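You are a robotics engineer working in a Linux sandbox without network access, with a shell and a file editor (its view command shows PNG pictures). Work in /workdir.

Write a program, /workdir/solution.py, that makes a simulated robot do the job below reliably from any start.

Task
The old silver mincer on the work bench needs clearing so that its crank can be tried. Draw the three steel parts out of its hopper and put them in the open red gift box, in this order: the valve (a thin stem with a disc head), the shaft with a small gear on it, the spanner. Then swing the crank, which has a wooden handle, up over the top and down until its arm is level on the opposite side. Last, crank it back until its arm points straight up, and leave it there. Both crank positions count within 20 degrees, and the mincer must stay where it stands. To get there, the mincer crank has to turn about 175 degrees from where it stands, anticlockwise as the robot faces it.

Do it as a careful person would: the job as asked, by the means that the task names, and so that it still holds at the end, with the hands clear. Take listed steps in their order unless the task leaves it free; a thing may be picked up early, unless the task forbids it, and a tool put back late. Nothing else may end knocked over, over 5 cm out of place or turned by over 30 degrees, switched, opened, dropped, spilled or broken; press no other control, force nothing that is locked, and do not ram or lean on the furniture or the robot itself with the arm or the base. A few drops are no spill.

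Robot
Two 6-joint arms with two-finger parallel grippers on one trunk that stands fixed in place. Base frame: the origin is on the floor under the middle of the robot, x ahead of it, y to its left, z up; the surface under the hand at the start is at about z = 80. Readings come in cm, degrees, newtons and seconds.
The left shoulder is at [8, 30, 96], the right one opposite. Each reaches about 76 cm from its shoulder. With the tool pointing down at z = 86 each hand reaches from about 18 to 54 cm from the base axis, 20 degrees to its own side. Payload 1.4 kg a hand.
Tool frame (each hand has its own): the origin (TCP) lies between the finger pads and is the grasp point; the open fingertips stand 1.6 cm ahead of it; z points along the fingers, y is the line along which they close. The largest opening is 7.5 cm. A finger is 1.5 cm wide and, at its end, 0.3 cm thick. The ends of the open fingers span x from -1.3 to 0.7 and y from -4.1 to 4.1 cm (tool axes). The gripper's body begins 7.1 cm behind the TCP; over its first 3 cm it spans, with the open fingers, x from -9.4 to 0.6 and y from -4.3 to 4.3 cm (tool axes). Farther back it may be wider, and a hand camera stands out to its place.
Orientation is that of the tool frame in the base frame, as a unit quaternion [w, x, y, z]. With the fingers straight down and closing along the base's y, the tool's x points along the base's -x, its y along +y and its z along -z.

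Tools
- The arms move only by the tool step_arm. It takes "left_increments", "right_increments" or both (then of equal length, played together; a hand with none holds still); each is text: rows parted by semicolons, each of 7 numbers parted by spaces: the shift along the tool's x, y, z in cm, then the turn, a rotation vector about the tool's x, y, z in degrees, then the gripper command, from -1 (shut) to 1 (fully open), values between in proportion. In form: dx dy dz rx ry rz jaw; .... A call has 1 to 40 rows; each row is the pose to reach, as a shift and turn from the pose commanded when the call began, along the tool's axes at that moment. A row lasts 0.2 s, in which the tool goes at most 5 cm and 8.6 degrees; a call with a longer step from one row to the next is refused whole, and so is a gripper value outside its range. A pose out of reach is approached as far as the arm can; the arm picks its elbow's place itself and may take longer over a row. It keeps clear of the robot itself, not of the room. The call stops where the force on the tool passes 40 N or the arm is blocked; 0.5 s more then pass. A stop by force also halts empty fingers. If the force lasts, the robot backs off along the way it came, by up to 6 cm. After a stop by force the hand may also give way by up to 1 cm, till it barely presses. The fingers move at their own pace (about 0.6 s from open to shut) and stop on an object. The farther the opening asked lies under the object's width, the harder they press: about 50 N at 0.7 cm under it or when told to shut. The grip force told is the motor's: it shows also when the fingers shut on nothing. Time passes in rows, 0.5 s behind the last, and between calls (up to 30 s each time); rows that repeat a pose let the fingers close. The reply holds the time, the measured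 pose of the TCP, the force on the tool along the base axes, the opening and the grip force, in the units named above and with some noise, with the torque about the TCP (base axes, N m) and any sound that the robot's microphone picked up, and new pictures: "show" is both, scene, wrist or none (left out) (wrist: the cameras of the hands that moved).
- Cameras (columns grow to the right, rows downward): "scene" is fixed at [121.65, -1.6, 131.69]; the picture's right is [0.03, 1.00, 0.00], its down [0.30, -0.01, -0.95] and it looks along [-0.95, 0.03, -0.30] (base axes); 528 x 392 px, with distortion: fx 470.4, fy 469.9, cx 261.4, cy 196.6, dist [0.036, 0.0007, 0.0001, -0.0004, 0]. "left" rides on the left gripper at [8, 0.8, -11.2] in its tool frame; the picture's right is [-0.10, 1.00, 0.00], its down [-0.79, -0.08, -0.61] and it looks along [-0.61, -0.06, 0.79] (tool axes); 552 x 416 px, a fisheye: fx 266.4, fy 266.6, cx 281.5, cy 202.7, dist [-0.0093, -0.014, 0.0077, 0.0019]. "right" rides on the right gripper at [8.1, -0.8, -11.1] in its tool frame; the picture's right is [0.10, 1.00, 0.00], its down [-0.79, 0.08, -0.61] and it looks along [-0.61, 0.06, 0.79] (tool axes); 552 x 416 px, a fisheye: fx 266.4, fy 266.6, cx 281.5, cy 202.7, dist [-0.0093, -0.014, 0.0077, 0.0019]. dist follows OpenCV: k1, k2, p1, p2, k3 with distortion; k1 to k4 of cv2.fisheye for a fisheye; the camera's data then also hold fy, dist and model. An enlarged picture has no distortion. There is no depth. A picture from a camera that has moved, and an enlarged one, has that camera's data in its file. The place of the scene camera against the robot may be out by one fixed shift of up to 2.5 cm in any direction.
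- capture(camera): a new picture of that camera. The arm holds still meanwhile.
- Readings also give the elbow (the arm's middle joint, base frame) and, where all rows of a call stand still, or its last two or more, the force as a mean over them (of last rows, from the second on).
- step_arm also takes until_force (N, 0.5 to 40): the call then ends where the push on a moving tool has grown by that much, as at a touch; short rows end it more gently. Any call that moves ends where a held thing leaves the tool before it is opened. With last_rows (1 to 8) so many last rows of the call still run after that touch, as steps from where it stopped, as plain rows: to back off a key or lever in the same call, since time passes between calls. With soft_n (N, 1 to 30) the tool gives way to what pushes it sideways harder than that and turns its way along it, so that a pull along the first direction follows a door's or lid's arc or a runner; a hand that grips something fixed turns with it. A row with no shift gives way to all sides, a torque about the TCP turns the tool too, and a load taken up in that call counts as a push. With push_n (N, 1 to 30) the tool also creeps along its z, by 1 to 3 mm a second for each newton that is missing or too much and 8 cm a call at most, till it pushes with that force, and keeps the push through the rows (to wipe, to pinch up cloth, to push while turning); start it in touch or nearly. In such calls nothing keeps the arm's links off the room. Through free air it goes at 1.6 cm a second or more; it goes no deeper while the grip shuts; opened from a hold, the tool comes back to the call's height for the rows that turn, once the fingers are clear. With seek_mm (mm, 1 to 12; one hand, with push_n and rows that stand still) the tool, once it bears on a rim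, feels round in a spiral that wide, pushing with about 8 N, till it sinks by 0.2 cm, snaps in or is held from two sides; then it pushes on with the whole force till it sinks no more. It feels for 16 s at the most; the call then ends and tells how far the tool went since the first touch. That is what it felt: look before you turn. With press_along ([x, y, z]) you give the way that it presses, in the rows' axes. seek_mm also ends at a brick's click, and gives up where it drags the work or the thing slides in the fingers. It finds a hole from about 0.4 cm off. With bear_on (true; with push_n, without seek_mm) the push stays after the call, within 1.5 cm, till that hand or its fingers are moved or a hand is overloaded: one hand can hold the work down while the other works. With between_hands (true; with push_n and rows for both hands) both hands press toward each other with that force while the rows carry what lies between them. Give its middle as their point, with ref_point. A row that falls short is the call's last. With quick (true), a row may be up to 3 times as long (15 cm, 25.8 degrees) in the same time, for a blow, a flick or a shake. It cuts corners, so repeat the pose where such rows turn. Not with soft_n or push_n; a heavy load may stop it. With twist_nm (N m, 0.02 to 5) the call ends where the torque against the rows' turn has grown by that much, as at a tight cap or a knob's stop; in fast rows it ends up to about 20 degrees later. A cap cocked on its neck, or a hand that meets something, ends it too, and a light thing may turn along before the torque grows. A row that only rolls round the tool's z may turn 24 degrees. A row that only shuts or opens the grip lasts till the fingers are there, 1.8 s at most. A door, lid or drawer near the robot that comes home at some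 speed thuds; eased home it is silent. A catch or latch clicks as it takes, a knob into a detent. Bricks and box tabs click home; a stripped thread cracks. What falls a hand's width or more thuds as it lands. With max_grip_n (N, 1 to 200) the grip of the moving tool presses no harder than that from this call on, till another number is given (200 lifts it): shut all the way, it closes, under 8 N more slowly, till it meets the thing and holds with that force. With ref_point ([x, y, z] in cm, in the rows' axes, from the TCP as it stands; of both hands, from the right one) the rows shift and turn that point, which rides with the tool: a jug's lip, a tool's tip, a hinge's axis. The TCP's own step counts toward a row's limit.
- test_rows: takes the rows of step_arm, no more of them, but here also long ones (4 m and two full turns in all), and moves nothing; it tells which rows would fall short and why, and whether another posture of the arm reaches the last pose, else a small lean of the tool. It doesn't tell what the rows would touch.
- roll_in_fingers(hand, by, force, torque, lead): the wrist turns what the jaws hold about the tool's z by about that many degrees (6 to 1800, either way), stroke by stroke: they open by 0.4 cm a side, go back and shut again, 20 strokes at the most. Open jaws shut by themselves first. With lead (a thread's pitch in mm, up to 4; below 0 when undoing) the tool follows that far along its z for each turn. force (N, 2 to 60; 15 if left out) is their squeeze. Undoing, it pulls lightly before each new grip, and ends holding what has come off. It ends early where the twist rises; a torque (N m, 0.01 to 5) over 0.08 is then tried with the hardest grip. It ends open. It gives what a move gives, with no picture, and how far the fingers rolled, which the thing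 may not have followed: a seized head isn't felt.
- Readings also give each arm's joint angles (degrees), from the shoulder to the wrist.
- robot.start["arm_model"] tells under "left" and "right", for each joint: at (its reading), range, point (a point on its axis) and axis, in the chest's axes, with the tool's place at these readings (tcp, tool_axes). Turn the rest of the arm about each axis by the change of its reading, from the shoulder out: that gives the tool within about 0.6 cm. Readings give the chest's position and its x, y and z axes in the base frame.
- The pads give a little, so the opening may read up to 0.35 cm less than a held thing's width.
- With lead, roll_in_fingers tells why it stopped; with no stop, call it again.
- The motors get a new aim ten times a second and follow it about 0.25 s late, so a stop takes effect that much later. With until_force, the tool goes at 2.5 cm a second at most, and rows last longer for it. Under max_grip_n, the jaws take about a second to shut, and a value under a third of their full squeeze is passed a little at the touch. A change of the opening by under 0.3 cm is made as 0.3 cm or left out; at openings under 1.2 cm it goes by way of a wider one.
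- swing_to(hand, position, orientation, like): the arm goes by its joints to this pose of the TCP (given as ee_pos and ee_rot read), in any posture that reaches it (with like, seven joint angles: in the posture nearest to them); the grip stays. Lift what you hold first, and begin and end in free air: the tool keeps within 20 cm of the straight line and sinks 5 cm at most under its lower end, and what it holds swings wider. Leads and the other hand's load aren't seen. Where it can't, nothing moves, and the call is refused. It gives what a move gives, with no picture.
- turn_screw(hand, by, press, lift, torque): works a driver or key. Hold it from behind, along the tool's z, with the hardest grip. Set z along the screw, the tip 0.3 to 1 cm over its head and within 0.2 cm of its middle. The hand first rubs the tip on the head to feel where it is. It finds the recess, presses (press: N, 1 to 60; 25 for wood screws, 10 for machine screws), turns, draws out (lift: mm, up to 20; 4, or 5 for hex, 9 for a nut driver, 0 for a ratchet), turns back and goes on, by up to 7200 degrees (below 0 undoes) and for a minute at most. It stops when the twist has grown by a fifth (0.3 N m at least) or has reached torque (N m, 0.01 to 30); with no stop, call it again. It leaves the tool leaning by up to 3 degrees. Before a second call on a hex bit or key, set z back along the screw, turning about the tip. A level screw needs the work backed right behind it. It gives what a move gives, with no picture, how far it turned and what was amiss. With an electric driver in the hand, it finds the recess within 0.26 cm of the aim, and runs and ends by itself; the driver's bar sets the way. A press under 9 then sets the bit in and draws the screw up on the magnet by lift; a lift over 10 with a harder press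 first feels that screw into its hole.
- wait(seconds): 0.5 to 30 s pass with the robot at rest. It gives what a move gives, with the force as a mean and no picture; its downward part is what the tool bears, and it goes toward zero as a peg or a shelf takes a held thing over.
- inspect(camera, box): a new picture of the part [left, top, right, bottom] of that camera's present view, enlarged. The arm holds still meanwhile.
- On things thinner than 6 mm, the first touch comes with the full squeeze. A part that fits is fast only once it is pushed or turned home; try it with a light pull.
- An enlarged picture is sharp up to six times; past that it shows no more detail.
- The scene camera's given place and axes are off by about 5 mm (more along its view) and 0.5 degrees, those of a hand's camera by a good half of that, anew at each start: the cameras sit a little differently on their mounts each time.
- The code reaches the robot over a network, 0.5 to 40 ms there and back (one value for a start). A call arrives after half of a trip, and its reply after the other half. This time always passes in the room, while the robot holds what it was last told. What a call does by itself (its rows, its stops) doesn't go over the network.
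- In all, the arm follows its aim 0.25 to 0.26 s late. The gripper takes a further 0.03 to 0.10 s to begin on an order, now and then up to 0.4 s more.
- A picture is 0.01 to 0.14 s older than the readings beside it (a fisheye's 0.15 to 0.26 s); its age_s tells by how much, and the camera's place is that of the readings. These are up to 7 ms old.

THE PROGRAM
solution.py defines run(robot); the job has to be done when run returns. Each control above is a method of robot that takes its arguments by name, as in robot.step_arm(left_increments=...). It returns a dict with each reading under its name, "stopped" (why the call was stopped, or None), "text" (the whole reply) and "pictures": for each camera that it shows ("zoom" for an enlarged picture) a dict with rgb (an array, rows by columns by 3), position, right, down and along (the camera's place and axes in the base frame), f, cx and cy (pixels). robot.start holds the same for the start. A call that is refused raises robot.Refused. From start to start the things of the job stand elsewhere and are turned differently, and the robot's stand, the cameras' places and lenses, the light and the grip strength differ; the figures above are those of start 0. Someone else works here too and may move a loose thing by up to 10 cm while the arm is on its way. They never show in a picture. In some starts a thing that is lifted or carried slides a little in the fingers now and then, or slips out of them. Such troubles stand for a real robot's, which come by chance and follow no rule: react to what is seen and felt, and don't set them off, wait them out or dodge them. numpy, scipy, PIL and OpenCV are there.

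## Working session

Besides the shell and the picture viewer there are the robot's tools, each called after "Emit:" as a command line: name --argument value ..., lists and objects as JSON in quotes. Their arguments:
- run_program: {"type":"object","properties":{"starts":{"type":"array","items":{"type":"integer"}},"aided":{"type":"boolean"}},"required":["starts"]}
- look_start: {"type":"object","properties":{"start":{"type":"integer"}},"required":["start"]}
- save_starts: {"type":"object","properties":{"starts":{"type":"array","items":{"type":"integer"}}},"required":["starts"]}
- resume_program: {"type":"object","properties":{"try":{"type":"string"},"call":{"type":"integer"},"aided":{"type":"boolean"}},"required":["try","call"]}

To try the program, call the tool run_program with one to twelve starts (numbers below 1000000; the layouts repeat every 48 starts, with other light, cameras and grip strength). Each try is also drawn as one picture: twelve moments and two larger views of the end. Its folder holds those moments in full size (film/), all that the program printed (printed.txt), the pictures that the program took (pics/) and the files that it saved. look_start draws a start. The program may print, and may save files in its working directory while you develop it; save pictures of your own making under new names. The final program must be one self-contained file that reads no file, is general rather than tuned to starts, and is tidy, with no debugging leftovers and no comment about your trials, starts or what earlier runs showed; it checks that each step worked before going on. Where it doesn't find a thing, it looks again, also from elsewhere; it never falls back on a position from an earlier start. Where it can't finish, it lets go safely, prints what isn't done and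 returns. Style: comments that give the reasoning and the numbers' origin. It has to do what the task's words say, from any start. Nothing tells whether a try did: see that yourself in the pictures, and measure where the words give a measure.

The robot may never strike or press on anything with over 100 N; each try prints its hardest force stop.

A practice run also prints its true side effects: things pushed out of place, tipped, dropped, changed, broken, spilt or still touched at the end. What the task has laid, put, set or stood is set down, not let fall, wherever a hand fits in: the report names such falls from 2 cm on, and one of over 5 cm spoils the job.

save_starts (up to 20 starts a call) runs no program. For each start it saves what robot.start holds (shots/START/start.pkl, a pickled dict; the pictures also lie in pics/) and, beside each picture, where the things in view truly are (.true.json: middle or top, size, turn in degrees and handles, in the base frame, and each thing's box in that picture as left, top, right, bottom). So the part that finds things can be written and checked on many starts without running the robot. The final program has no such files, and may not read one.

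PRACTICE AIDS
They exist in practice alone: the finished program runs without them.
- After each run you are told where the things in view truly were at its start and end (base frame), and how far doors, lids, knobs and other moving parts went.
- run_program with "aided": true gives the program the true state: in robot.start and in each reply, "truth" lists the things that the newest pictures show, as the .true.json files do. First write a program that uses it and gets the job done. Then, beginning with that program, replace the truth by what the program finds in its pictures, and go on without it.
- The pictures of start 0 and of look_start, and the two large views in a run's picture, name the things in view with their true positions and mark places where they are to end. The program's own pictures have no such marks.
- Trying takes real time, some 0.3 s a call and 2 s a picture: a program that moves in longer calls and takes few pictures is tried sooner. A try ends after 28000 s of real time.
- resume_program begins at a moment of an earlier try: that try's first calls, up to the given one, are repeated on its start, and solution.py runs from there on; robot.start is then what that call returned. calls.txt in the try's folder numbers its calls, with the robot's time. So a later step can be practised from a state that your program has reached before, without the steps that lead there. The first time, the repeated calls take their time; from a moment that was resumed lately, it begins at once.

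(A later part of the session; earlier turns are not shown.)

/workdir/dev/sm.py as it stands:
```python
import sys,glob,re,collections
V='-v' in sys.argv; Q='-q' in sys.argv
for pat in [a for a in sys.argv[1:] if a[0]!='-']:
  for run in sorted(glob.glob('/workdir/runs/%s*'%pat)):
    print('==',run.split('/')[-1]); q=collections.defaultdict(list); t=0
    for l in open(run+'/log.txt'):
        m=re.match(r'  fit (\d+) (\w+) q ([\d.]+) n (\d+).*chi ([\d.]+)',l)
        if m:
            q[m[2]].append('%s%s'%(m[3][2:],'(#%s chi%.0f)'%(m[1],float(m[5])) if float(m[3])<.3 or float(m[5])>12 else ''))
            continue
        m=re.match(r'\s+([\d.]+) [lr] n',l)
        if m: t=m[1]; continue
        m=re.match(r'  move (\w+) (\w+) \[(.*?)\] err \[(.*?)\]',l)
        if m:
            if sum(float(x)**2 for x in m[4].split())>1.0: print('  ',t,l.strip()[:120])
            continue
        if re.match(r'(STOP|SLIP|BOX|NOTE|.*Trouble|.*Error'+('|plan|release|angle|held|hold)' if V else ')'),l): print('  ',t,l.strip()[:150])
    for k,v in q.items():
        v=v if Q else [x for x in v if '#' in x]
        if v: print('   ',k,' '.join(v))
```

Emit:
run_program --starts '[55,70,92,87,69,78,84,1022,2029,3041]'

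```text
start 55: the program ran to its end; ended at 116 s after 96 calls; force stops 0; side effects: none; picture: runs/016_start55/film.png
truly, at the start (base frame, cm): engine valve middle [68.3, 0.3, 97.8], turned 65.0 degrees; gift box middle [66.6, -37.0, 84.8], turned 175.0 degrees; pinion shaft middle [64.8, -3.2, 98.0], turned 65.0 degrees; old spanner middle [67.0, 0.2, 97.5], turned 65.0 degrees; mincer crank middle [57.6, -11.6, 91.9], turned to -56.8 degrees (shut 0.0, open 360.0); strap drawer middle [60.7, -35.0, 66.9], slid to 0.0 (shut 0.0, open 32.0); tag drawer middle [60.7, 15.5, 66.9], slid to 0.0 (shut 0.0, open 32.0); ribbon bracelet middle [72.5, 24.0, 81.1], turned -90.0 degrees; leather key fob middle [75.0, -30.9, 80.3], turned -90.0 degrees; brown fob key ring middle [75.0, -26.8, 80.3], turned to -0.1 degrees (shut -120.0, open 120.0); care card middle [73.5, -17.2, 80.1], turned -90.0 degrees; sponge middle [75.0, 40.0, 81.6]; mincer ornament middle [70.8, -0.1, 87.8], turned 90.0 degrees; corded bracelet middle [75.0, -49.0, 80.8], turned -90.0 degrees; leather key fob middle [81.5, -30.9, 80.3], turned -90.0 degrees; mincer ring nut middle [72.3, 0.1, 90.7], turned to 0.0 degrees (shut 0.0, open 120.0)
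truly, at the end (base frame, cm): engine valve middle [66.8, -35.8, 81.4], turned -45.0 degrees; gift box middle [66.6, -37.0, 84.8], turned 175.0 degrees; pinion shaft middle [67.5, -13.3, 81.2], turned 116.0 degrees; old spanner middle [67.0, 0.2, 97.5], turned 65.0 degrees; mincer crank middle [57.6, -11.6, 91.8], turned to -57.2 degrees (shut 0.0, open 360.0); mincer ornament middle [70.8, -0.1, 87.8], turned 90.0 degrees; mincer ring nut middle [72.3, 0.1, 90.7], turned to 0.0 degrees (shut 0.0, open 120.0); care card middle [73.5, -17.2, 80.1], turned -90.0 degrees; brown fob key ring middle [75.0, -26.8, 80.3], turned to -0.1 degrees (shut -120.0, open 120.0); brown fob rivet middle [75.0, -29.5, 81.0], slid to 0.0 (shut 0.0, open 0.3); leather key fob middle [75.0, -30.9, 80.3], turned -90.0 degrees; teal fob key ring middle [81.5, -26.8, 80.3], turned to -0.1 degrees (shut -120.0, open 120.0); teal fob rivet middle [81.5, -29.5, 81.0], slid to 0.0 (shut 0.0, open 0.3); leather key fob middle [81.5, -30.9, 80.3], turned -90.0 degrees; ink pad middle [89.0, -20.0, 80.8], turned -90.0 degrees; ribbon bracelet middle [82.5, -40.0, 81.2], turned -90.0 degrees
truly, parts that move: mincer crank turns from 0 (shut) to 360 (open) degrees: -56.8 at the start, -57.2 to -56.8 on the way, -57.2 at the end; strap drawer slides from 0 (shut) to 320 (open) mm: 0 at the start, 0 to 0 on the way, 0 at the end; tag drawer slides from 0 (shut) to 320 (open) mm: 0 at the start, 0 to 0 on the way, 0 at the end; brown fob key ring turns from -120 (shut) to 120 (open) degrees: -0.1 at the start, -0.1 to -0.1 on the way, -0.1 at the end; mincer ring nut turns from 0 (shut) to 120 (open) degrees: 0 at the start, 0 to 0 on the way, 0 at the end; press ram slides from 0 (shut) to 30 (open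) mm: 0 at the start, 0 to 0 on the way, 0 at the end; press lever turns from 0 (shut) to 63 (open) degrees: -0 at the start, -0 to -0 on the way, -0 at the end; teal fob key ring turns from -120 (shut) to 120 (open) degrees: -0.1 at the start, -0.1 to -0.1 on the way, -0.1 at the end
~~~~~^^^^^^^^^^^^^^^^^^
  File "solution.py", line 598, in send
    raise Slipped("the part has slipped out of the %s hand" % self.side)
<run_path>.Slipped: the part has slipped out of the right hand

start 70: the program ran to its end; ended at 273 s after 216 calls; force stops 0; side effects: none; picture: runs/016_start70/film.png
truly, at the start (base frame, cm): engine valve middle [73.3, 10.3, 97.8], turned 65.0 degrees; gift box middle [69.2, -24.9, 84.8], turned 168.0 degrees; pinion shaft middle [69.8, 6.8, 98.0], turned 65.0 degrees; old spanner middle [72.0, 10.2, 97.5], turned 65.0 degrees; mincer crank middle [62.6, -1.6, 91.9], turned to -56.8 degrees (shut 0.0, open 360.0); strap drawer middle [65.7, -25.0, 66.9], slid to 0.0 (shut 0.0, open 32.0); tag drawer middle [65.7, 25.5, 66.9], slid to 0.0 (shut 0.0, open 32.0); mincer ornament middle [75.8, 9.9, 87.8], turned 90.0 degrees; ribbon bracelet middle [77.5, 34.0, 81.1], turned -90.0 degrees; leather key fob middle [80.0, -20.9, 80.3], turned -90.0 degrees; mincer ring nut middle [77.3, 10.1, 90.7], turned to 0.0 degrees (shut 0.0, open 120.0)
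truly, at the end (base frame, cm): engine valve middle [70.1, -20.8, 81.4], turned 59.0 degrees; gift box middle [69.2, -24.9, 84.8], turned 168.0 degrees; pinion shaft middle [69.5, -24.2, 81.5], turned 88.0 degrees; old spanner middle [73.6, -26.8, 82.2], turned 5.0 degrees; mincer crank middle [62.5, 10.1, 102.4], turned to 27.4 degrees (shut 0.0, open 360.0); mincer ornament middle [75.8, 9.9, 87.8], turned 90.0 degrees; mincer ring nut middle [77.3, 10.0, 90.7], turned to 0.0 degrees (shut 0.0, open 120.0); ribbon bracelet middle [77.5, 34.0, 81.1], turned -90.0 degrees; tag drawer middle [65.7, 25.5, 66.9], slid to 0.0 (shut 0.0, open 32.0)
truly, parts that move: mincer crank turns from 0 (shut) to 360 (open) degrees: -56.8 at the start, -57.3 to 118.1 on the way, 27.4 at the end; strap drawer slides from 0 (shut) to 320 (open) mm: 0 at the start, 0 to 0 on the way, 0 at the end; tag drawer slides from 0 (shut) to 320 (open) mm: 0 at the start, 0 to 0 on the way, 0 at the end; mincer ring nut turns from 0 (shut) to 120 (open) degrees: 0 at the start, 0 to 0 on the way, 0 at the end; press lever turns from 0 (shut) to 63 (open) degrees: -0 at the start, -0 to -0 on the way, -0 at the end; press ram slides from 0 (shut) to 30 (open) mm: 0 at the start, 0 to 0 on the way, 0 at the end; teal fob key ring turns from -120 (shut) to 120 (open) degrees: -0.1 at the start, -0.1 to -0.1 on the way, -0.1 at the end; brown fob key ring turns from -120 (shut) to 120 (open) degrees: -0.1 at the start, -0.1 to -0.1 on the way, -0.1 at the end

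start 92: the program ran to its end; ended at 260 s after 215 calls; force stops 0; side effects: none; picture: runs/016_start92/film.png
truly, at the start (base frame, cm): engine valve middle [73.3, 10.3, 97.8], turned 65.0 degrees; gift box middle [65.2, -20.9, 84.8], turned -82.0 degrees; pinion shaft middle [69.8, 6.8, 98.0], turned 65.0 degrees; old spanner middle [72.0, 10.2, 97.5], turned 65.0 degrees; mincer crank middle [62.6, -1.6, 91.9], turned to -56.8 degrees (shut 0.0, open 360.0); strap drawer middle [65.7, -25.0, 66.9], slid to 0.0 (shut 0.0, open 32.0); tag drawer middle [65.7, 25.5, 66.9], slid to 0.0 (shut 0.0, open 32.0); ribbon bracelet middle [77.5, 34.0, 81.1], turned -90.0 degrees; mincer ornament middle [75.8, 9.9, 87.8], turned 90.0 degrees; leather key fob middle [80.0, -20.9, 80.3], turned -90.0 degrees; mincer ring nut middle [77.3, 10.1, 90.7], turned to 0.0 degrees (shut 0.0, open 120.0)
truly, at the end (base frame, cm): engine valve middle [65.0, -19.9, 81.4], turned -38.0 degrees; gift box middle [65.2, -20.9, 84.8], turned -81.0 degrees; old spanner middle [65.1, -16.9, 80.6], turned -69.0 degrees; mincer crank middle [62.5, 10.1, 102.4], turned to 27.2 degrees (shut 0.0, open 360.0); mincer ornament middle [75.8, 9.9, 87.8], turned 89.0 degrees; mincer ring nut middle [77.3, 10.0, 90.7], turned to 0.0 degrees (shut 0.0, open 120.0); ribbon bracelet middle [77.5, 34.0, 81.1], turned -90.0 degrees; tag drawer middle [65.7, 25.5, 66.9], slid to 0.0 (shut 0.0, open 32.0)
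truly, parts that move: mincer crank turns from 0 (shut) to 360 (open) degrees: -56.8 at the start, -60.4 to 116.9 on the way, 27.2 at the end; strap drawer slides from 0 (shut) to 320 (open) mm: 0 at the start, 0 to 0 on the way, 0 at the end; tag drawer slides from 0 (shut) to 320 (open) mm: 0 at the start, 0 to 0 on the way, 0 at the end; mincer ring nut turns from 0 (shut) to 120 (open) degrees: 0 at the start, 0 to 0 on the way, 0 at the end; press ram slides from 0 (shut) to 30 (open) mm: 0 at the start, 0 to 0 on the way, 0 at the end; press lever turns from 0 (shut) to 63 (open) degrees: -0 at the start, -0 to -0 on the way, -0 at the end; brown fob key ring turns from -120 (shut) to 120 (open) degrees: -0.1 at the start, -0.1 to -0.1 on the way, -0.1 at the end; brown fob rivet slides from 0 (shut) to 3 (open) mm: 0 at the start, 0 to 0 on the way, 0 at the end

start 87: the program ran to its end; ended at 270 s after 214 calls; force stops 0; side effects: none; picture: runs/016_start87/film.png
truly, at the start (base frame, cm): engine valve middle [73.3, 0.3, 97.8], turned 65.0 degrees; gift box middle [64.0, -38.2, 84.8], turned 47.0 degrees; pinion shaft middle [69.8, -3.2, 98.0], turned 65.0 degrees; old spanner middle [72.0, 0.2, 97.5], turned 65.0 degrees; mincer crank middle [62.6, -11.6, 91.9], turned to -56.8 degrees (shut 0.0, open 360.0); strap drawer middle [65.7, -35.0, 66.9], slid to 0.0 (shut 0.0, open 32.0); tag drawer middle [65.7, 15.5, 66.9], slid to 0.0 (shut 0.0, open 32.0); ribbon bracelet middle [77.5, 24.0, 81.1], turned -90.0 degrees; leather key fob middle [80.0, -30.9, 80.3], turned -90.0 degrees; care card middle [78.5, -17.2, 80.1], turned -90.0 degrees; sponge middle [80.0, 40.0, 81.6]; mincer ornament middle [75.8, -0.1, 87.8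], turned 90.0 degrees
truly, at the end (base frame, cm): engine valve middle [65.0, -38.5, 81.4], turned 43.0 degrees; gift box middle [63.8, -38.8, 84.8], turned 47.0 degrees; pinion shaft middle [64.0, -41.3, 81.9], turned -79.0 degrees; old spanner middle [63.5, -38.5, 81.8], turned -121.0 degrees; mincer crank middle [62.2, 0.2, 102.4], turned to 28.2 degrees (shut 0.0, open 360.0); mincer ornament middle [75.5, -0.4, 87.8], turned 89.0 degrees; mincer ring nut middle [77.0, -0.3, 90.7], turned to 0.0 degrees (shut 0.0, open 120.0); ribbon bracelet middle [77.5, 24.0, 81.1], turned -90.0 degrees; tag drawer middle [65.7, 15.5, 66.9], slid to 0.0 (shut 0.0, open 32.0)
truly, parts that move: mincer crank turns from 0 (shut) to 360 (open) degrees: -56.8 at the start, -57.6 to 117.2 on the way, 28.2 at the end; strap drawer slides from 0 (shut) to 320 (open) mm: 0 at the start, 0 to 0 on the way, 0 at the end; tag drawer slides from 0 (shut) to 320 (open) mm: 0 at the start, 0 to 0 on the way, 0 at the end; mincer ring nut turns from 0 (shut) to 120 (open) degrees: 0 at the start, 0 to 0 on the way, 0 at the end; press ram slides from 0 (shut) to 30 (open) mm: 0 at the start, 0 to 0 on the way, 0 at the end; brown fob key ring turns from -120 (shut) to 120 (open) degrees: -0.1 at the start, -0.1 to -0.1 on the way, -0.1 at the end; teal fob key ring turns from -120 (shut) to 120 (open) degrees: -0.1 at the start, -0.1 to -0.1 on the way, -0.1 at the end; brown fob rivet slides from 0 (shut) to 3 (open) mm: 0 at the start, 0 to 0 on the way, 0 at the end

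start 69: the program ran to its end; ended at 268 s after 212 calls; force stops 0; side effects: none; picture: runs/016_start69/film.png
truly, at the start (base frame, cm): engine valve middle [73.3, 5.3, 97.8], turned 65.0 degrees; gift box middle [54.3, -17.8, 84.8], turned 21.0 degrees; pinion shaft middle [69.8, 1.8, 98.0], turned 65.0 degrees; old spanner middle [72.0, 5.2, 97.5], turned 65.0 degrees; mincer crank middle [62.6, -6.6, 91.9], turned to -56.8 degrees (shut 0.0, open 360.0); strap drawer middle [65.7, -30.0, 66.9], slid to 0.0 (shut 0.0, open 32.0); tag drawer middle [65.7, 20.5, 66.9], slid to 0.0 (shut 0.0, open 32.0); ribbon bracelet middle [77.5, 29.0, 81.1], turned -90.0 degrees; leather key fob middle [80.0, -25.9, 80.3], turned -90.0 degrees; mincer ornament middle [75.8, 4.9, 87.8], turned 90.0 degrees; sponge middle [80.0, 45.0, 81.6]; corded bracelet middle [80.0, -44.0, 80.8], turned -90.0 degrees; care card middle [78.5, -12.2, 80.1], turned -90.0 degrees
truly, at the end (base frame, cm): engine valve middle [53.9, -17.4, 81.4], turned -70.0 degrees; gift box middle [54.3, -17.8, 84.8], turned 21.0 degrees; pinion shaft middle [55.6, -20.4, 81.6], turned -100.0 degrees; old spanner middle [53.5, -14.9, 80.6], turned -105.0 degrees; mincer crank middle [62.5, 5.4, 102.4], turned to 28.4 degrees (shut 0.0, open 360.0); mincer ornament middle [75.7, 4.8, 87.8], turned 89.0 degrees; mincer ring nut middle [77.3, 5.0, 90.7], turned to 0.0 degrees (shut 0.0, open 120.0); ribbon bracelet middle [77.5, 29.0, 81.1], turned -90.0 degrees; tag drawer middle [65.7, 20.5, 66.9], slid to 0.0 (shut 0.0, open 32.0)
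truly, parts that move: mincer crank turns from 0 (shut) to 360 (open) degrees: -56.8 at the start, -57.5 to 117.4 on the way, 28.4 at the end; strap drawer slides from 0 (shut) to 320 (open) mm: 0 at the start, 0 to 0 on the way, 0 at the end; tag drawer slides from 0 (shut) to 320 (open) mm: 0 at the start, 0 to 0 on the way, 0 at the end; mincer ring nut turns from 0 (shut) to 120 (open) degrees: 0 at the start, 0 to 0 on the way, 0 at the end; brown fob key ring turns from -120 (shut) to 120 (open) degrees: -0.1 at the start, -0.1 to -0.1 on the way, -0.1 at the end; brown fob rivet slides from 0 (shut) to 3 (open) mm: 0 at the start, 0 to 0 on the way, 0 at the end; teal fob key ring turns from -120 (shut) to 120 (open) degrees: -0.1 at the start, -0.1 to -0.1 on the way, -0.1 at the end; teal fob rivet slides from 0 (shut) to 3 (open) mm: 0 at the start, 0 to 0 on the way, 0 at the end

start 78: the program ran to its end; ended at 258 s after 207 calls; force stops 0; side effects: none; picture: runs/016_start78/film.png
truly, at the start (base frame, cm): engine valve middle [68.3, 5.3, 97.8], turned 65.0 degrees; gift box middle [55.1, -18.9, 84.8], turned -20.0 degrees; pinion shaft middle [64.8, 1.8, 98.0], turned 65.0 degrees; old spanner middle [67.0, 5.2, 97.5], turned 65.0 degrees; mincer crank middle [57.6, -6.6, 91.9], turned to -56.8 degrees (shut 0.0, open 360.0); strap drawer middle [60.7, -30.0, 66.9], slid to 0.0 (shut 0.0, open 32.0); tag drawer middle [60.7, 20.5, 66.9], slid to 0.0 (shut 0.0, open 32.0); ribbon bracelet middle [72.5, 29.0, 81.1], turned -90.0 degrees; leather key fob middle [75.0, -25.9, 80.3], turned -90.0 degrees; mincer ornament middle [70.8, 4.9, 87.8], turned 90.0 degrees; sponge middle [75.0, 45.0, 81.6]; care card middle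 [73.5, -12.2, 80.1], turned -90.0 degrees; mincer ring nut middle [72.3, 5.1, 90.7], turned to 0.0 degrees (shut 0.0, open 120.0); leather key fob middle [81.5, -25.9, 80.3], turned -90.0 degrees; ribbon bracelet middle [82.5, -35.0, 81.2], turned -90.0 degrees; box lid middle [84.2, 26.0, 83.2], turned -86.0 degrees
truly, at the end (base frame, cm): engine valve middle [54.1, -19.5, 81.4], turned -40.0 degrees; gift box middle [55.1, -18.9, 84.8], turned -20.0 degrees; pinion shaft middle [55.7, -17.2, 81.6], turned 93.0 degrees; old spanner middle [53.8, -22.6, 80.6], turned 65.0 degrees; mincer crank middle [57.5, 5.4, 102.4], turned to 28.0 degrees (shut 0.0, open 360.0); mincer ornament middle [70.7, 4.8, 87.8], turned 88.0 degrees; mincer ring nut middle [72.3, 4.9, 90.7], turned to 0.0 degrees (shut 0.0, open 120.0); ribbon bracelet middle [72.5, 29.0, 81.1], turned -90.0 degrees; tag drawer middle [60.7, 20.5, 66.9], slid to 0.0 (shut 0.0, open 32.0)
truly, parts that move: mincer crank turns from 0 (shut) to 360 (open) degrees: -56.8 at the start, -57.5 to 117.2 on the way, 28 at the end; strap drawer slides from 0 (shut) to 320 (open) mm: 0 at the start, 0 to 0 on the way, 0 at the end; tag drawer slides from 0 (shut) to 320 (open) mm: 0 at the start, 0 to 0 on the way, 0 at the end; mincer ring nut turns from 0 (shut) to 120 (open) degrees: 0 at the start, 0 to 0 on the way, 0 at the end; brown fob rivet slides from 0 (shut) to 3 (open) mm: 0 at the start, 0 to 0 on the way, 0 at the end; brown fob key ring turns from -120 (shut) to 120 (open) degrees: -0.1 at the start, -0.1 to -0.1 on the way, -0.1 at the end; teal fob rivet slides from 0 (shut) to 3 (open) mm: 0 at the start, 0 to 0 on the way, 0 at the end; teal fob key ring turns from -120 (shut) to 120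 (open) degrees: -0.1 at the start, -0.1 to -0.1 on the way, -0.1 at the end

start 84: the program ran to its end; ended at 263 s after 211 calls; force stops 0; side effects: none; picture: runs/016_start84/film.png
truly, at the start (base frame, cm): engine valve middle [63.3, 0.3, 97.8], turned 65.0 degrees; gift box middle [55.8, -22.5, 84.8], turned -63.0 degrees; pinion shaft middle [59.8, -3.2, 98.0], turned 65.0 degrees; old spanner middle [62.0, 0.2, 97.5], turned 65.0 degrees; mincer crank middle [52.6, -11.6, 91.9], turned to -56.8 degrees (shut 0.0, open 360.0); strap drawer middle [55.7, -35.0, 66.9], slid to 0.0 (shut 0.0, open 32.0); ribbon bracelet middle [67.5, 24.0, 81.1], turned -90.0 degrees; tag drawer middle [55.7, 15.5, 66.9], slid to 0.0 (shut 0.0, open 32.0); leather key fob middle [70.0, -30.9, 80.3], turned -90.0 degrees; brown fob key ring middle [70.0, -26.8, 80.3], turned to -0.1 degrees (shut -120.0, open 120.0); sponge middle [70.0, 40.0, 81.6]; care card middle [68.5, -17.2, 80.1], turned -90.0 degrees; mincer ornament middle [65.8, -0.1, 87.8], turned 90.0 degrees; leather key fob middle [76.5, -30.9, 80.3], turned -90.0 degrees; ribbon bracelet middle [77.5, -40.0, 81.2], turned -90.0 degrees; mincer ring nut middle [67.3, 0.1, 90.7], turned to 0.0 degrees (shut 0.0, open 120.0)
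truly, at the end (base frame, cm): engine valve middle [55.1, -19.7, 81.4], turned -66.0 degrees; gift box middle [55.8, -22.5, 84.8], turned -63.0 degrees; pinion shaft middle [57.3, -26.8, 81.6], turned 106.0 degrees; old spanner middle [55.2, -22.1, 81.3], turned 13.0 degrees; mincer crank middle [52.5, 0.2, 102.4], turned to 27.9 degrees (shut 0.0, open 360.0); mincer ornament middle [65.8, -0.1, 87.8], turned 90.0 degrees; mincer ring nut middle [67.3, 0.0, 90.7], turned to 0.0 degrees (shut 0.0, open 120.0); ribbon bracelet middle [67.5, 24.0, 81.1], turned -90.0 degrees; tag drawer middle [55.7, 15.5, 66.9], slid to 0.0 (shut 0.0, open 32.0); corded bracelet middle [70.0, -49.0, 80.8], turned -90.0 degrees
truly, parts that move: mincer crank turns from 0 (shut) to 360 (open) degrees: -56.8 at the start, -57.5 to 116.3 on the way, 27.9 at the end; strap drawer slides from 0 (shut) to 320 (open) mm: 0 at the start, 0 to 0 on the way, 0 at the end; tag drawer slides from 0 (shut) to 320 (open) mm: 0 at the start, 0 to 0 on the way, 0 at the end; brown fob key ring turns from -120 (shut) to 120 (open) degrees: -0.1 at the start, -0.1 to -0.1 on the way, -0.1 at the end; mincer ring nut turns from 0 (shut) to 120 (open) degrees: 0 at the start, 0 to 0 on the way, 0 at the end; teal fob rivet slides from 0 (shut) to 3 (open) mm: 0 at the start, 0 to 0 on the way, 0 at the end; brown fob rivet slides from 0 (shut) to 3 (open) mm: 0 at the start, 0 to 0 on the way, 0 at the end; teal fob key ring turns from -120 (shut) to 120 (open) degrees: -0.1 at the start, -0.1 to -0.1 on the way, -0.1 at the end

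start 1022: the program ran to its end; ended at 256 s after 209 calls; force stops 0; side effects: none; picture: runs/016_start1022/film.png
truly, at the start (base frame, cm): engine valve middle [63.3, 5.3, 97.8], turned 65.0 degrees; gift box middle [58.1, -31.2, 84.8], turned 13.0 degrees; pinion shaft middle [59.8, 1.8, 98.0], turned 65.0 degrees; old spanner middle [62.0, 5.2, 97.5], turned 65.0 degrees; mincer crank middle [52.6, -6.6, 91.9], turned to -56.8 degrees (shut 0.0, open 360.0); strap drawer middle [55.7, -30.0, 66.9], slid to 0.0 (shut 0.0, open 32.0); tag drawer middle [55.7, 20.5, 66.9], slid to 0.0 (shut 0.0, open 32.0); ribbon bracelet middle [67.5, 29.0, 81.1], turned -90.0 degrees; leather key fob middle [70.0, -25.9, 80.3], turned -90.0 degrees; brown fob key ring middle [70.0, -21.8, 80.3], turned to -0.1 degrees (shut -120.0, open 120.0); sponge middle [70.0, 45.0, 81.6]; mincer ornament middle [65.8, 4.9, 87.8], turned 90.0 degrees; care card middle [68.5, -12.2, 80.1], turned -90.0 degrees; mincer ring nut middle [67.3, 5.1, 90.7], turned to 0.0 degrees (shut 0.0, open 120.0); leather key fob middle [76.5, -25.9, 80.3], turned -90.0 degrees; ribbon bracelet middle [77.5, -35.0, 81.2], turned -90.0 degrees
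truly, at the end (base frame, cm): engine valve middle [57.8, -32.9, 81.4], turned 43.0 degrees; gift box middle [58.1, -31.2, 84.8], turned 13.0 degrees; pinion shaft middle [56.8, -29.0, 81.5], turned -60.0 degrees; old spanner middle [57.4, -30.6, 81.1], turned -69.0 degrees; mincer crank middle [52.5, 5.3, 102.4], turned to 27.7 degrees (shut 0.0, open 360.0); mincer ornament middle [65.8, 4.9, 87.8], turned 89.0 degrees; mincer ring nut middle [67.3, 5.0, 90.7], turned to 0.0 degrees (shut 0.0, open 120.0); ribbon bracelet middle [67.5, 29.0, 81.1], turned -90.0 degrees; tag drawer middle [55.7, 20.5, 66.9], slid to 0.0 (shut 0.0, open 32.0); corded bracelet middle [70.0, -44.0, 80.8], turned -90.0 degrees
truly, parts that move: mincer crank turns from 0 (shut) to 360 (open) degrees: -56.8 at the start, -57.4 to 116.2 on the way, 27.7 at the end; strap drawer slides from 0 (shut) to 320 (open) mm: 0 at the start, 0 to 0 on the way, 0 at the end; tag drawer slides from 0 (shut) to 320 (open) mm: 0 at the start, 0 to 0 on the way, 0 at the end; brown fob key ring turns from -120 (shut) to 120 (open) degrees: -0.1 at the start, -0.1 to -0.1 on the way, -0.1 at the end; mincer ring nut turns from 0 (shut) to 120 (open) degrees: 0 at the start, 0 to 0 on the way, 0 at the end; teal fob rivet slides from 0 (shut) to 3 (open) mm: 0 at the start, 0 to 0 on the way, 0 at the end; press ram slides from 0 (shut) to 30 (open) mm: 0 at the start, 0 to 0 on the way, 0 at the end; teal fob key ring turns from -120 (shut) to 120 (open) degrees: -0.1 at the start, -0.1 to -0.1 on the way, -0.1 at the end

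start 2029: the program ran to its end; ended at 145 s after 122 calls; force stops 0; side effects: mincer was pushed out of place; picture: runs/016_start2029/film.png
truly, at the start (base frame, cm): engine valve middle [63.3, 5.3, 97.8], turned 65.0 degrees; gift box middle [52.7, -40.4, 84.8], turned -59.0 degrees; pinion shaft middle [59.8, 1.8, 98.0], turned 65.0 degrees; old spanner middle [62.0, 5.2, 97.5], turned 65.0 degrees; mincer crank middle [52.6, -6.6, 91.9], turned to -56.8 degrees (shut 0.0, open 360.0); strap drawer middle [55.7, -30.0, 66.9], slid to 0.0 (shut 0.0, open 32.0); tag drawer middle [55.7, 20.5, 66.9], slid to 0.0 (shut 0.0, open 32.0); ribbon bracelet middle [67.5, 29.0, 81.1], turned -90.0 degrees; leather key fob middle [70.0, -25.9, 80.3], turned -90.0 degrees; brown fob key ring middle [70.0, -21.8, 80.3], turned to -0.1 degrees (shut -120.0, open 120.0); mincer ornament middle [65.8, 4.9, 87.8], turned 90.0 degrees; corded bracelet middle [70.0, -44.0, 80.8], turned -90.0 degrees; sponge middle [70.0, 45.0, 81.6]; care card middle [68.5, -12.2, 80.1], turned -90.0 degrees; mincer ring nut middle [67.3, 5.1, 90.7], turned to 0.0 degrees (shut 0.0, open 120.0); leather key fob middle [76.5, -25.9, 80.3], turned -90.0 degrees
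truly, at the end (base frame, cm): engine valve middle [52.4, -40.3, 81.4], turned -78.0 degrees; gift box middle [52.7, -40.4, 84.8], turned -59.0 degrees; pinion shaft middle [53.4, -43.8, 81.5], turned 93.0 degrees; old spanner middle [54.8, 4.5, 97.5], turned 42.0 degrees; mincer crank middle [41.3, -2.5, 90.2], turned to -65.1 degrees (shut 0.0, open 360.0); mincer ornament middle [58.1, 2.7, 87.8], turned 66.0 degrees; mincer ring nut middle [59.5, 2.3, 90.7], turned to 0.0 degrees (shut 0.0, open 120.0); care card middle [68.5, -12.2, 80.1], turned -90.0 degrees; box lid middle [79.2, 26.0, 83.2], turned -86.0 degrees; corded bracelet middle [70.0, -44.0, 80.8], turned -90.0 degrees; gift box middle [79.2, 26.0, 81.6], turned -86.0 degrees; leather key fob middle [70.0, -25.9, 80.3], turned -90.0 degrees; woven bracelet middle [90.0, 11.5, 81.6], turned -90.0 degrees; velvet tray middle [90.0, 7.0, 81.1], turned -90.0 degrees; braided bracelet middle [90.0, 2.5, 81.3], turned -90.0 degrees; ribbon bracelet middle [77.5, -35.0, 81.2], turned -90.0 degrees
truly, parts that move: mincer crank turns from 0 (shut) to 360 (open) degrees: -56.8 at the start, -65.1 to -56.8 on the way, -65.1 at the end; strap drawer slides from 0 (shut) to 320 (open) mm: 0 at the start, 0 to 0 on the way, 0 at the end; tag drawer slides from 0 (shut) to 320 (open) mm: 0 at the start, 0 to 0 on the way, 0 at the end; brown fob key ring turns from -120 (shut) to 120 (open) degrees: -0.1 at the start, -0.1 to -0.1 on the way, -0.1 at the end; mincer ring nut turns from 0 (shut) to 120 (open) degrees: 0 at the start, 0 to 0 on the way, 0 at the end; teal fob key ring turns from -120 (shut) to 120 (open) degrees: -0.1 at the start, -0.1 to -0.1 on the way, -0.1 at the end; teal fob rivet slides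 from 0 (shut) to 3 (open) mm: 0 at the start, 0 to 0 on the way, 0 at the end; press ram slides from 0 (shut) to 30 (open) mm: 0 at the start, 0 to 0 on the way, 0 at the end
  job.draw(part)
    ~~~~~~~~^^^^^^
  File "solution.py", line 953, in draw
    raise Trouble("the %s isn't found in the hopper" % part.name)
<run_path>.Trouble: the spanner isn't found in the hopper

start 3041: the program ran to its end; ended at 252 s after 192 calls; force stops 0; side effects: none; picture: runs/016_start3041/film.png
truly, at the start (base frame, cm): engine valve middle [68.3, 0.3, 97.8], turned 65.0 degrees; gift box middle [54.2, -34.2, 84.8], turned 3.0 degrees; pinion shaft middle [64.8, -3.2, 98.0], turned 65.0 degrees; old spanner middle [67.0, 0.2, 97.5], turned 65.0 degrees; mincer crank middle [57.6, -11.6, 91.9], turned to -56.8 degrees (shut 0.0, open 360.0); strap drawer middle [60.7, -35.0, 66.9], slid to 0.0 (shut 0.0, open 32.0); tag drawer middle [60.7, 15.5, 66.9], slid to 0.0 (shut 0.0, open 32.0); ribbon bracelet middle [72.5, 24.0, 81.1], turned -90.0 degrees; leather key fob middle [75.0, -30.9, 80.3], turned -90.0 degrees; brown fob key ring middle [75.0, -26.8, 80.3], turned to -0.1 degrees (shut -120.0, open 120.0); care card middle [73.5, -17.2, 80.1], turned -90.0 degrees; sponge middle [75.0, 40.0, 81.6]; corded bracelet middle [75.0, -49.0, 80.8], turned -90.0 degrees; mincer ornament middle [70.8, -0.1, 87.8], turned 90.0 degrees; leather key fob middle [81.5, -30.9, 80.3], turned -90.0 degrees; mincer ring nut middle [72.3, 0.1, 90.7], turned to 0.0 degrees (shut 0.0, open 120.0)
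truly, at the end (base frame, cm): engine valve middle [54.1, -34.0, 81.4], turned 13.0 degrees; gift box middle [54.2, -34.2, 84.8], turned 3.0 degrees; old spanner middle [54.2, -31.4, 81.3], turned 12.0 degrees; mincer crank middle [57.5, 0.2, 102.4], turned to 28.0 degrees (shut 0.0, open 360.0); mincer ornament middle [70.8, -0.1, 87.8], turned 90.0 degrees; mincer ring nut middle [72.3, 0.0, 90.7], turned to 0.0 degrees (shut 0.0, open 120.0); ribbon bracelet middle [72.5, 24.0, 81.1], turned -90.0 degrees; tag drawer middle [60.7, 15.5, 66.9], slid to 0.0 (shut 0.0, open 32.0)
truly, parts that move: mincer crank turns from 0 (shut) to 360 (open) degrees: -56.8 at the start, -57.7 to 116.4 on the way, 28 at the end; strap drawer slides from 0 (shut) to 320 (open) mm: 0 at the start, 0 to 0 on the way, 0 at the end; tag drawer slides from 0 (shut) to 320 (open) mm: 0 at the start, 0 to 0 on the way, 0 at the end; brown fob key ring turns from -120 (shut) to 120 (open) degrees: -0.1 at the start, -0.1 to -0.1 on the way, -0.1 at the end; mincer ring nut turns from 0 (shut) to 120 (open) degrees: 0 at the start, 0 to 0 on the way, 0 at the end; brown fob rivet slides from 0 (shut) to 3 (open) mm: 0 at the start, 0 to 0 on the way, 0 at the end; teal fob key ring turns from -120 (shut) to 120 (open) degrees: -0.1 at the start, -0.1 to -0.1 on the way, -0.1 at the end; teal fob rivet slides from 0 (shut) to 3 (open) mm: 0 at the start, 0 to 0 on the way, 0 at the end
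```

```bash
cd /workdir && python dev/sm.py 016 ; echo; tail -42 runs/016_start55/log.txt | cut -c1-260
```

```text
== 016_start1022
   107.1 move left hand_over [ 44.06   6.69 111.01] err [-0.06 -0.05  1.05] 1.7 slack 5.6
   189.3 move right descend [ 57.87 -33.26  82.46] err [0.94 0.09 0.87] 1.9 slack 8.2
   190.3 move right descend [ 57.87 -33.26  82.46] err [0.9  0.06 0.86] 2.5 slack 8.2
   191.2 move right descend [ 57.87 -33.26  82.46] err [0.78 0.01 0.81] 2.1 slack 8.2
    calibrate_camera 69(#1 chi17)
    see_part 29(#52 chi3) 25(#58 chi9) 53(#82 chi18) 56(#87 chi14) 54(#88 chi16)
== 016_start2029
   91.0 STOP clock: 91.0
   92.6 move left draw [ 51.16   2.22 111.91] err [-1.25  0.51 -9.73] 16.7 slack 7.2
   142.7 raise Trouble("the %s isn't found in the hopper" % part.name)
   142.7 <run_path>.Trouble: the spanner isn't found in the hopper
    see_mincer 11(#73 chi16)
    see_part 62(#19 chi14) 63(#22 chi35) 63(#24 chi27) 57(#30 chi20) 50(#49 chi13) 44(#52 chi14)
== 016_start3041
   104.5 move left hand_over [ 50.61   0.89 110.05] err [ 0.06 -0.15  1.13] 1.8 slack 7.3
    see_part 45(#52 chi13) 62(#61 chi12) 53(#82 chi13)
    see_crank 50(#121 chi14)
== 016_start55
   111.0 SLIPPED [ 55.84 -17.47 106.38] clock: 114.2
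    see_part 41(#22 chi14) 35(#28 chi18)
== 016_start69
    see_part 62(#24 chi13) 65(#90 chi13)
    see_crank 47(#130 chi16)
== 016_start70
   30.6 move left draw [ 69.83  19.99 112.04] err [-0.33  0.22  2.44] 3.7 slack 6.8
   131.8 move right descend [ 69.12 -24.79  84.84] err [0.28 0.02 1.  ] 1.2 slack 1.4
   132.8 move right descend [ 69.12 -24.79  84.84] err [-0.58 -0.02 -0.92] 1.4 slack 1.4
   192.6 move right descend [ 71.48 -26.55  95.83] err [ 0.01 -0.08 -1.05] 1.1 slack 1.5
    see_part 44(#52 chi13) 54(#82 chi21) 50(#88 chi13)
    see_crank 47(#121 chi13)
== 016_start78
   189.0 move right descend [ 54.78 -20.75  89.44] err [-0.26  0.08 -1.27] 1.5 slack 3.2
    see_part 47(#88 chi20) 64(#90 chi13) 58(#93 chi21) 56(#94 chi13)
    see_crank 50(#130 chi16)
== 016_start84
   194.0 move right descend [ 55.43 -23.07  84.62] err [-0.82 -0.11 -0.68] 1.9 slack 5.9
   194.8 move right descend [ 55.35 -22.81  83.93] err [-0.45 -0.14 -0.9 ] 1.7 slack 6.0
    see_part 58(#24 chi13) 33(#55 chi13)
    see_crank 47(#130 chi15)
== 016_start87
   30.1 move left draw [ 70.73   9.96 112.2 ] err [-0.39  0.06  1.69] 1.8 slack 4.7
   97.1 move left draw [ 62.59  -3.37 111.91] err [-0.33 -0.03  1.42] 2.5 slack 6.6
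   162.4 move left draw [ 66.76   5.83 111.26] err [-0.11 -0.11 -1.27] 0.9 slack 7.6
   201.8 move right descend [ 63.86 -38.57  82.51] err [0.3  0.27 1.04] 0.9 slack 0.4
   202.7 move right descend [ 63.86 -38.57  82.51] err [0.36 0.16 1.06] 1.5 slack 0.4
   203.6 move right descend [ 63.86 -38.57  82.51] err [0.38 0.13 0.99] 1.4 slack 0.4
   208.5 move right lay [ 59.55 -37.66  99.52] err [ 0.27 -0.04 -1.09] 0.6 slack 3.6
   228.7 STOP clock: 228.7
   229.4 STOP clock: 229.4
   229.4 move right turn_crank [ 56.84 -11.72 104.85] err [ 3.15 -1.19 -2.59] 0.2 slack 0.3
   231.1 move right turn_crank [ 53.05 -17.93 104.58] err [ 1.11 -1.97 -0.57] 1.4 slack 5.1
   233.6 move right turn_crank [ 36. -42. 108.] err [ 0.87 -0.43  0.4 ] 4.1 slack 5.0
    see_part 36(#52 chi14) 35(#58 chi12)
    see_crank 45(#121 chi14)
== 016_start92
   61.0 move right descend [ 63.91 -20.5   92.75] err [-0.3   0.04 -1.07] 1.3 slack 2.2
   61.9 move right descend [ 64.1  -20.74  91.68] err [ 0.42 -0.07  1.14] 1.6 slack 1.8
   125.2 move right descend [ 65.55 -23.4   92.65] err [ 0.   -0.03 -1.28] 1.0 slack 1.4
   137.7 move right lay [ 61.56 -23.85  99.  ] err [ 0.44 -0.01  1.38] 2.1 slack 3.7
   199.2 move right lay [ 59.3  -19.76  99.5 ] err [0.12 0.14 1.74] 1.8 slack 3.5
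    see_part 57(#24 chi16) 39(#55 chi13) 56(#57 chi16) 50(#88 chi17)
    see_crank 50(#130 chi15)

left_ee_rot: [0.606, 0.149, 0.653, -0.429]
left_wrist_force: [-0.1, -0.8, -0.3]
left_torque: [-0.01, -0.02, 0.05]
left_width: 7.48
left_grasp_force: 0.1
left_joint angles: [8.4, -8.3, 0.0, 124.8, -34.1, 50.5, 27.4]
left_elbow: [4.19, 30.3, 122.09]
right_ee_pos: [56.32, -18.17, 105.97]
right_ee_rot: [0.592, -0.133, 0.79, 0.087]
right_wrist_force: [0.4, 0.3, 0.6]
right_torque: [0.01, 0.01, 0.03]
right_width: 0.0
right_grasp_force: 35.0
right_joint angles: [11.5, 7.2, 0.0, 108.5, -9.1, 83.8, -3.1]
right_elbow: [11.2, -28.88, 122.2]
right joints allow a turn about the tool's z of: [120.0, -110.0]
chest position: [-0.01, 0.02, 96.02]
chest axes: [[1.0, 0.0, 0.0], [0.0, 1.0, 0.0], [0.0, 0.0, 1.0]]
heard: thud, thud
stopped in row 6 (right hand): the held thing left the tool; the commanded pose is now the measured one
Traceback (most recent call last):
  File "solution.py", line 1211, in run
    job.lay(part)
    ~~~~~~~^^^^^^
  File "solution.py", line 1071, in lay
    arm.move(shifted(over, 5 * Z - 3 * back))
    ~~~~~~~~^^^^^^^^^^^^^^^^^^^^^^^^^^^^^^^^^
  File "solution.py", line 1187, in move
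    ok = _move(self, goal, *a, **kw); e = nudge_between(goal, self.pose, goal[:3, 3])
  File "solution.py", line 632, in move
    if not self.follow(path, **options):
           ~~~~~~~~~~~^^^^^^^^^^^^^^^^^
  File "solution.py", line 615, in follow
    if not self.send(aims, **options):
           ~~~~~~~~~^^^^^^^^^^^^^^^^^
  File "solution.py", line 1179, in send
    try: ok = _send(self, aims, **kw)
              ~~~~~^^^^^^^^^^^^^^^^^^
  File "solution.py", line 598, in send
    raise Slipped("the part has slipped out of the %s hand" % self.side)
<run_path>.Slipped: the part has slipped out of the right hand
```

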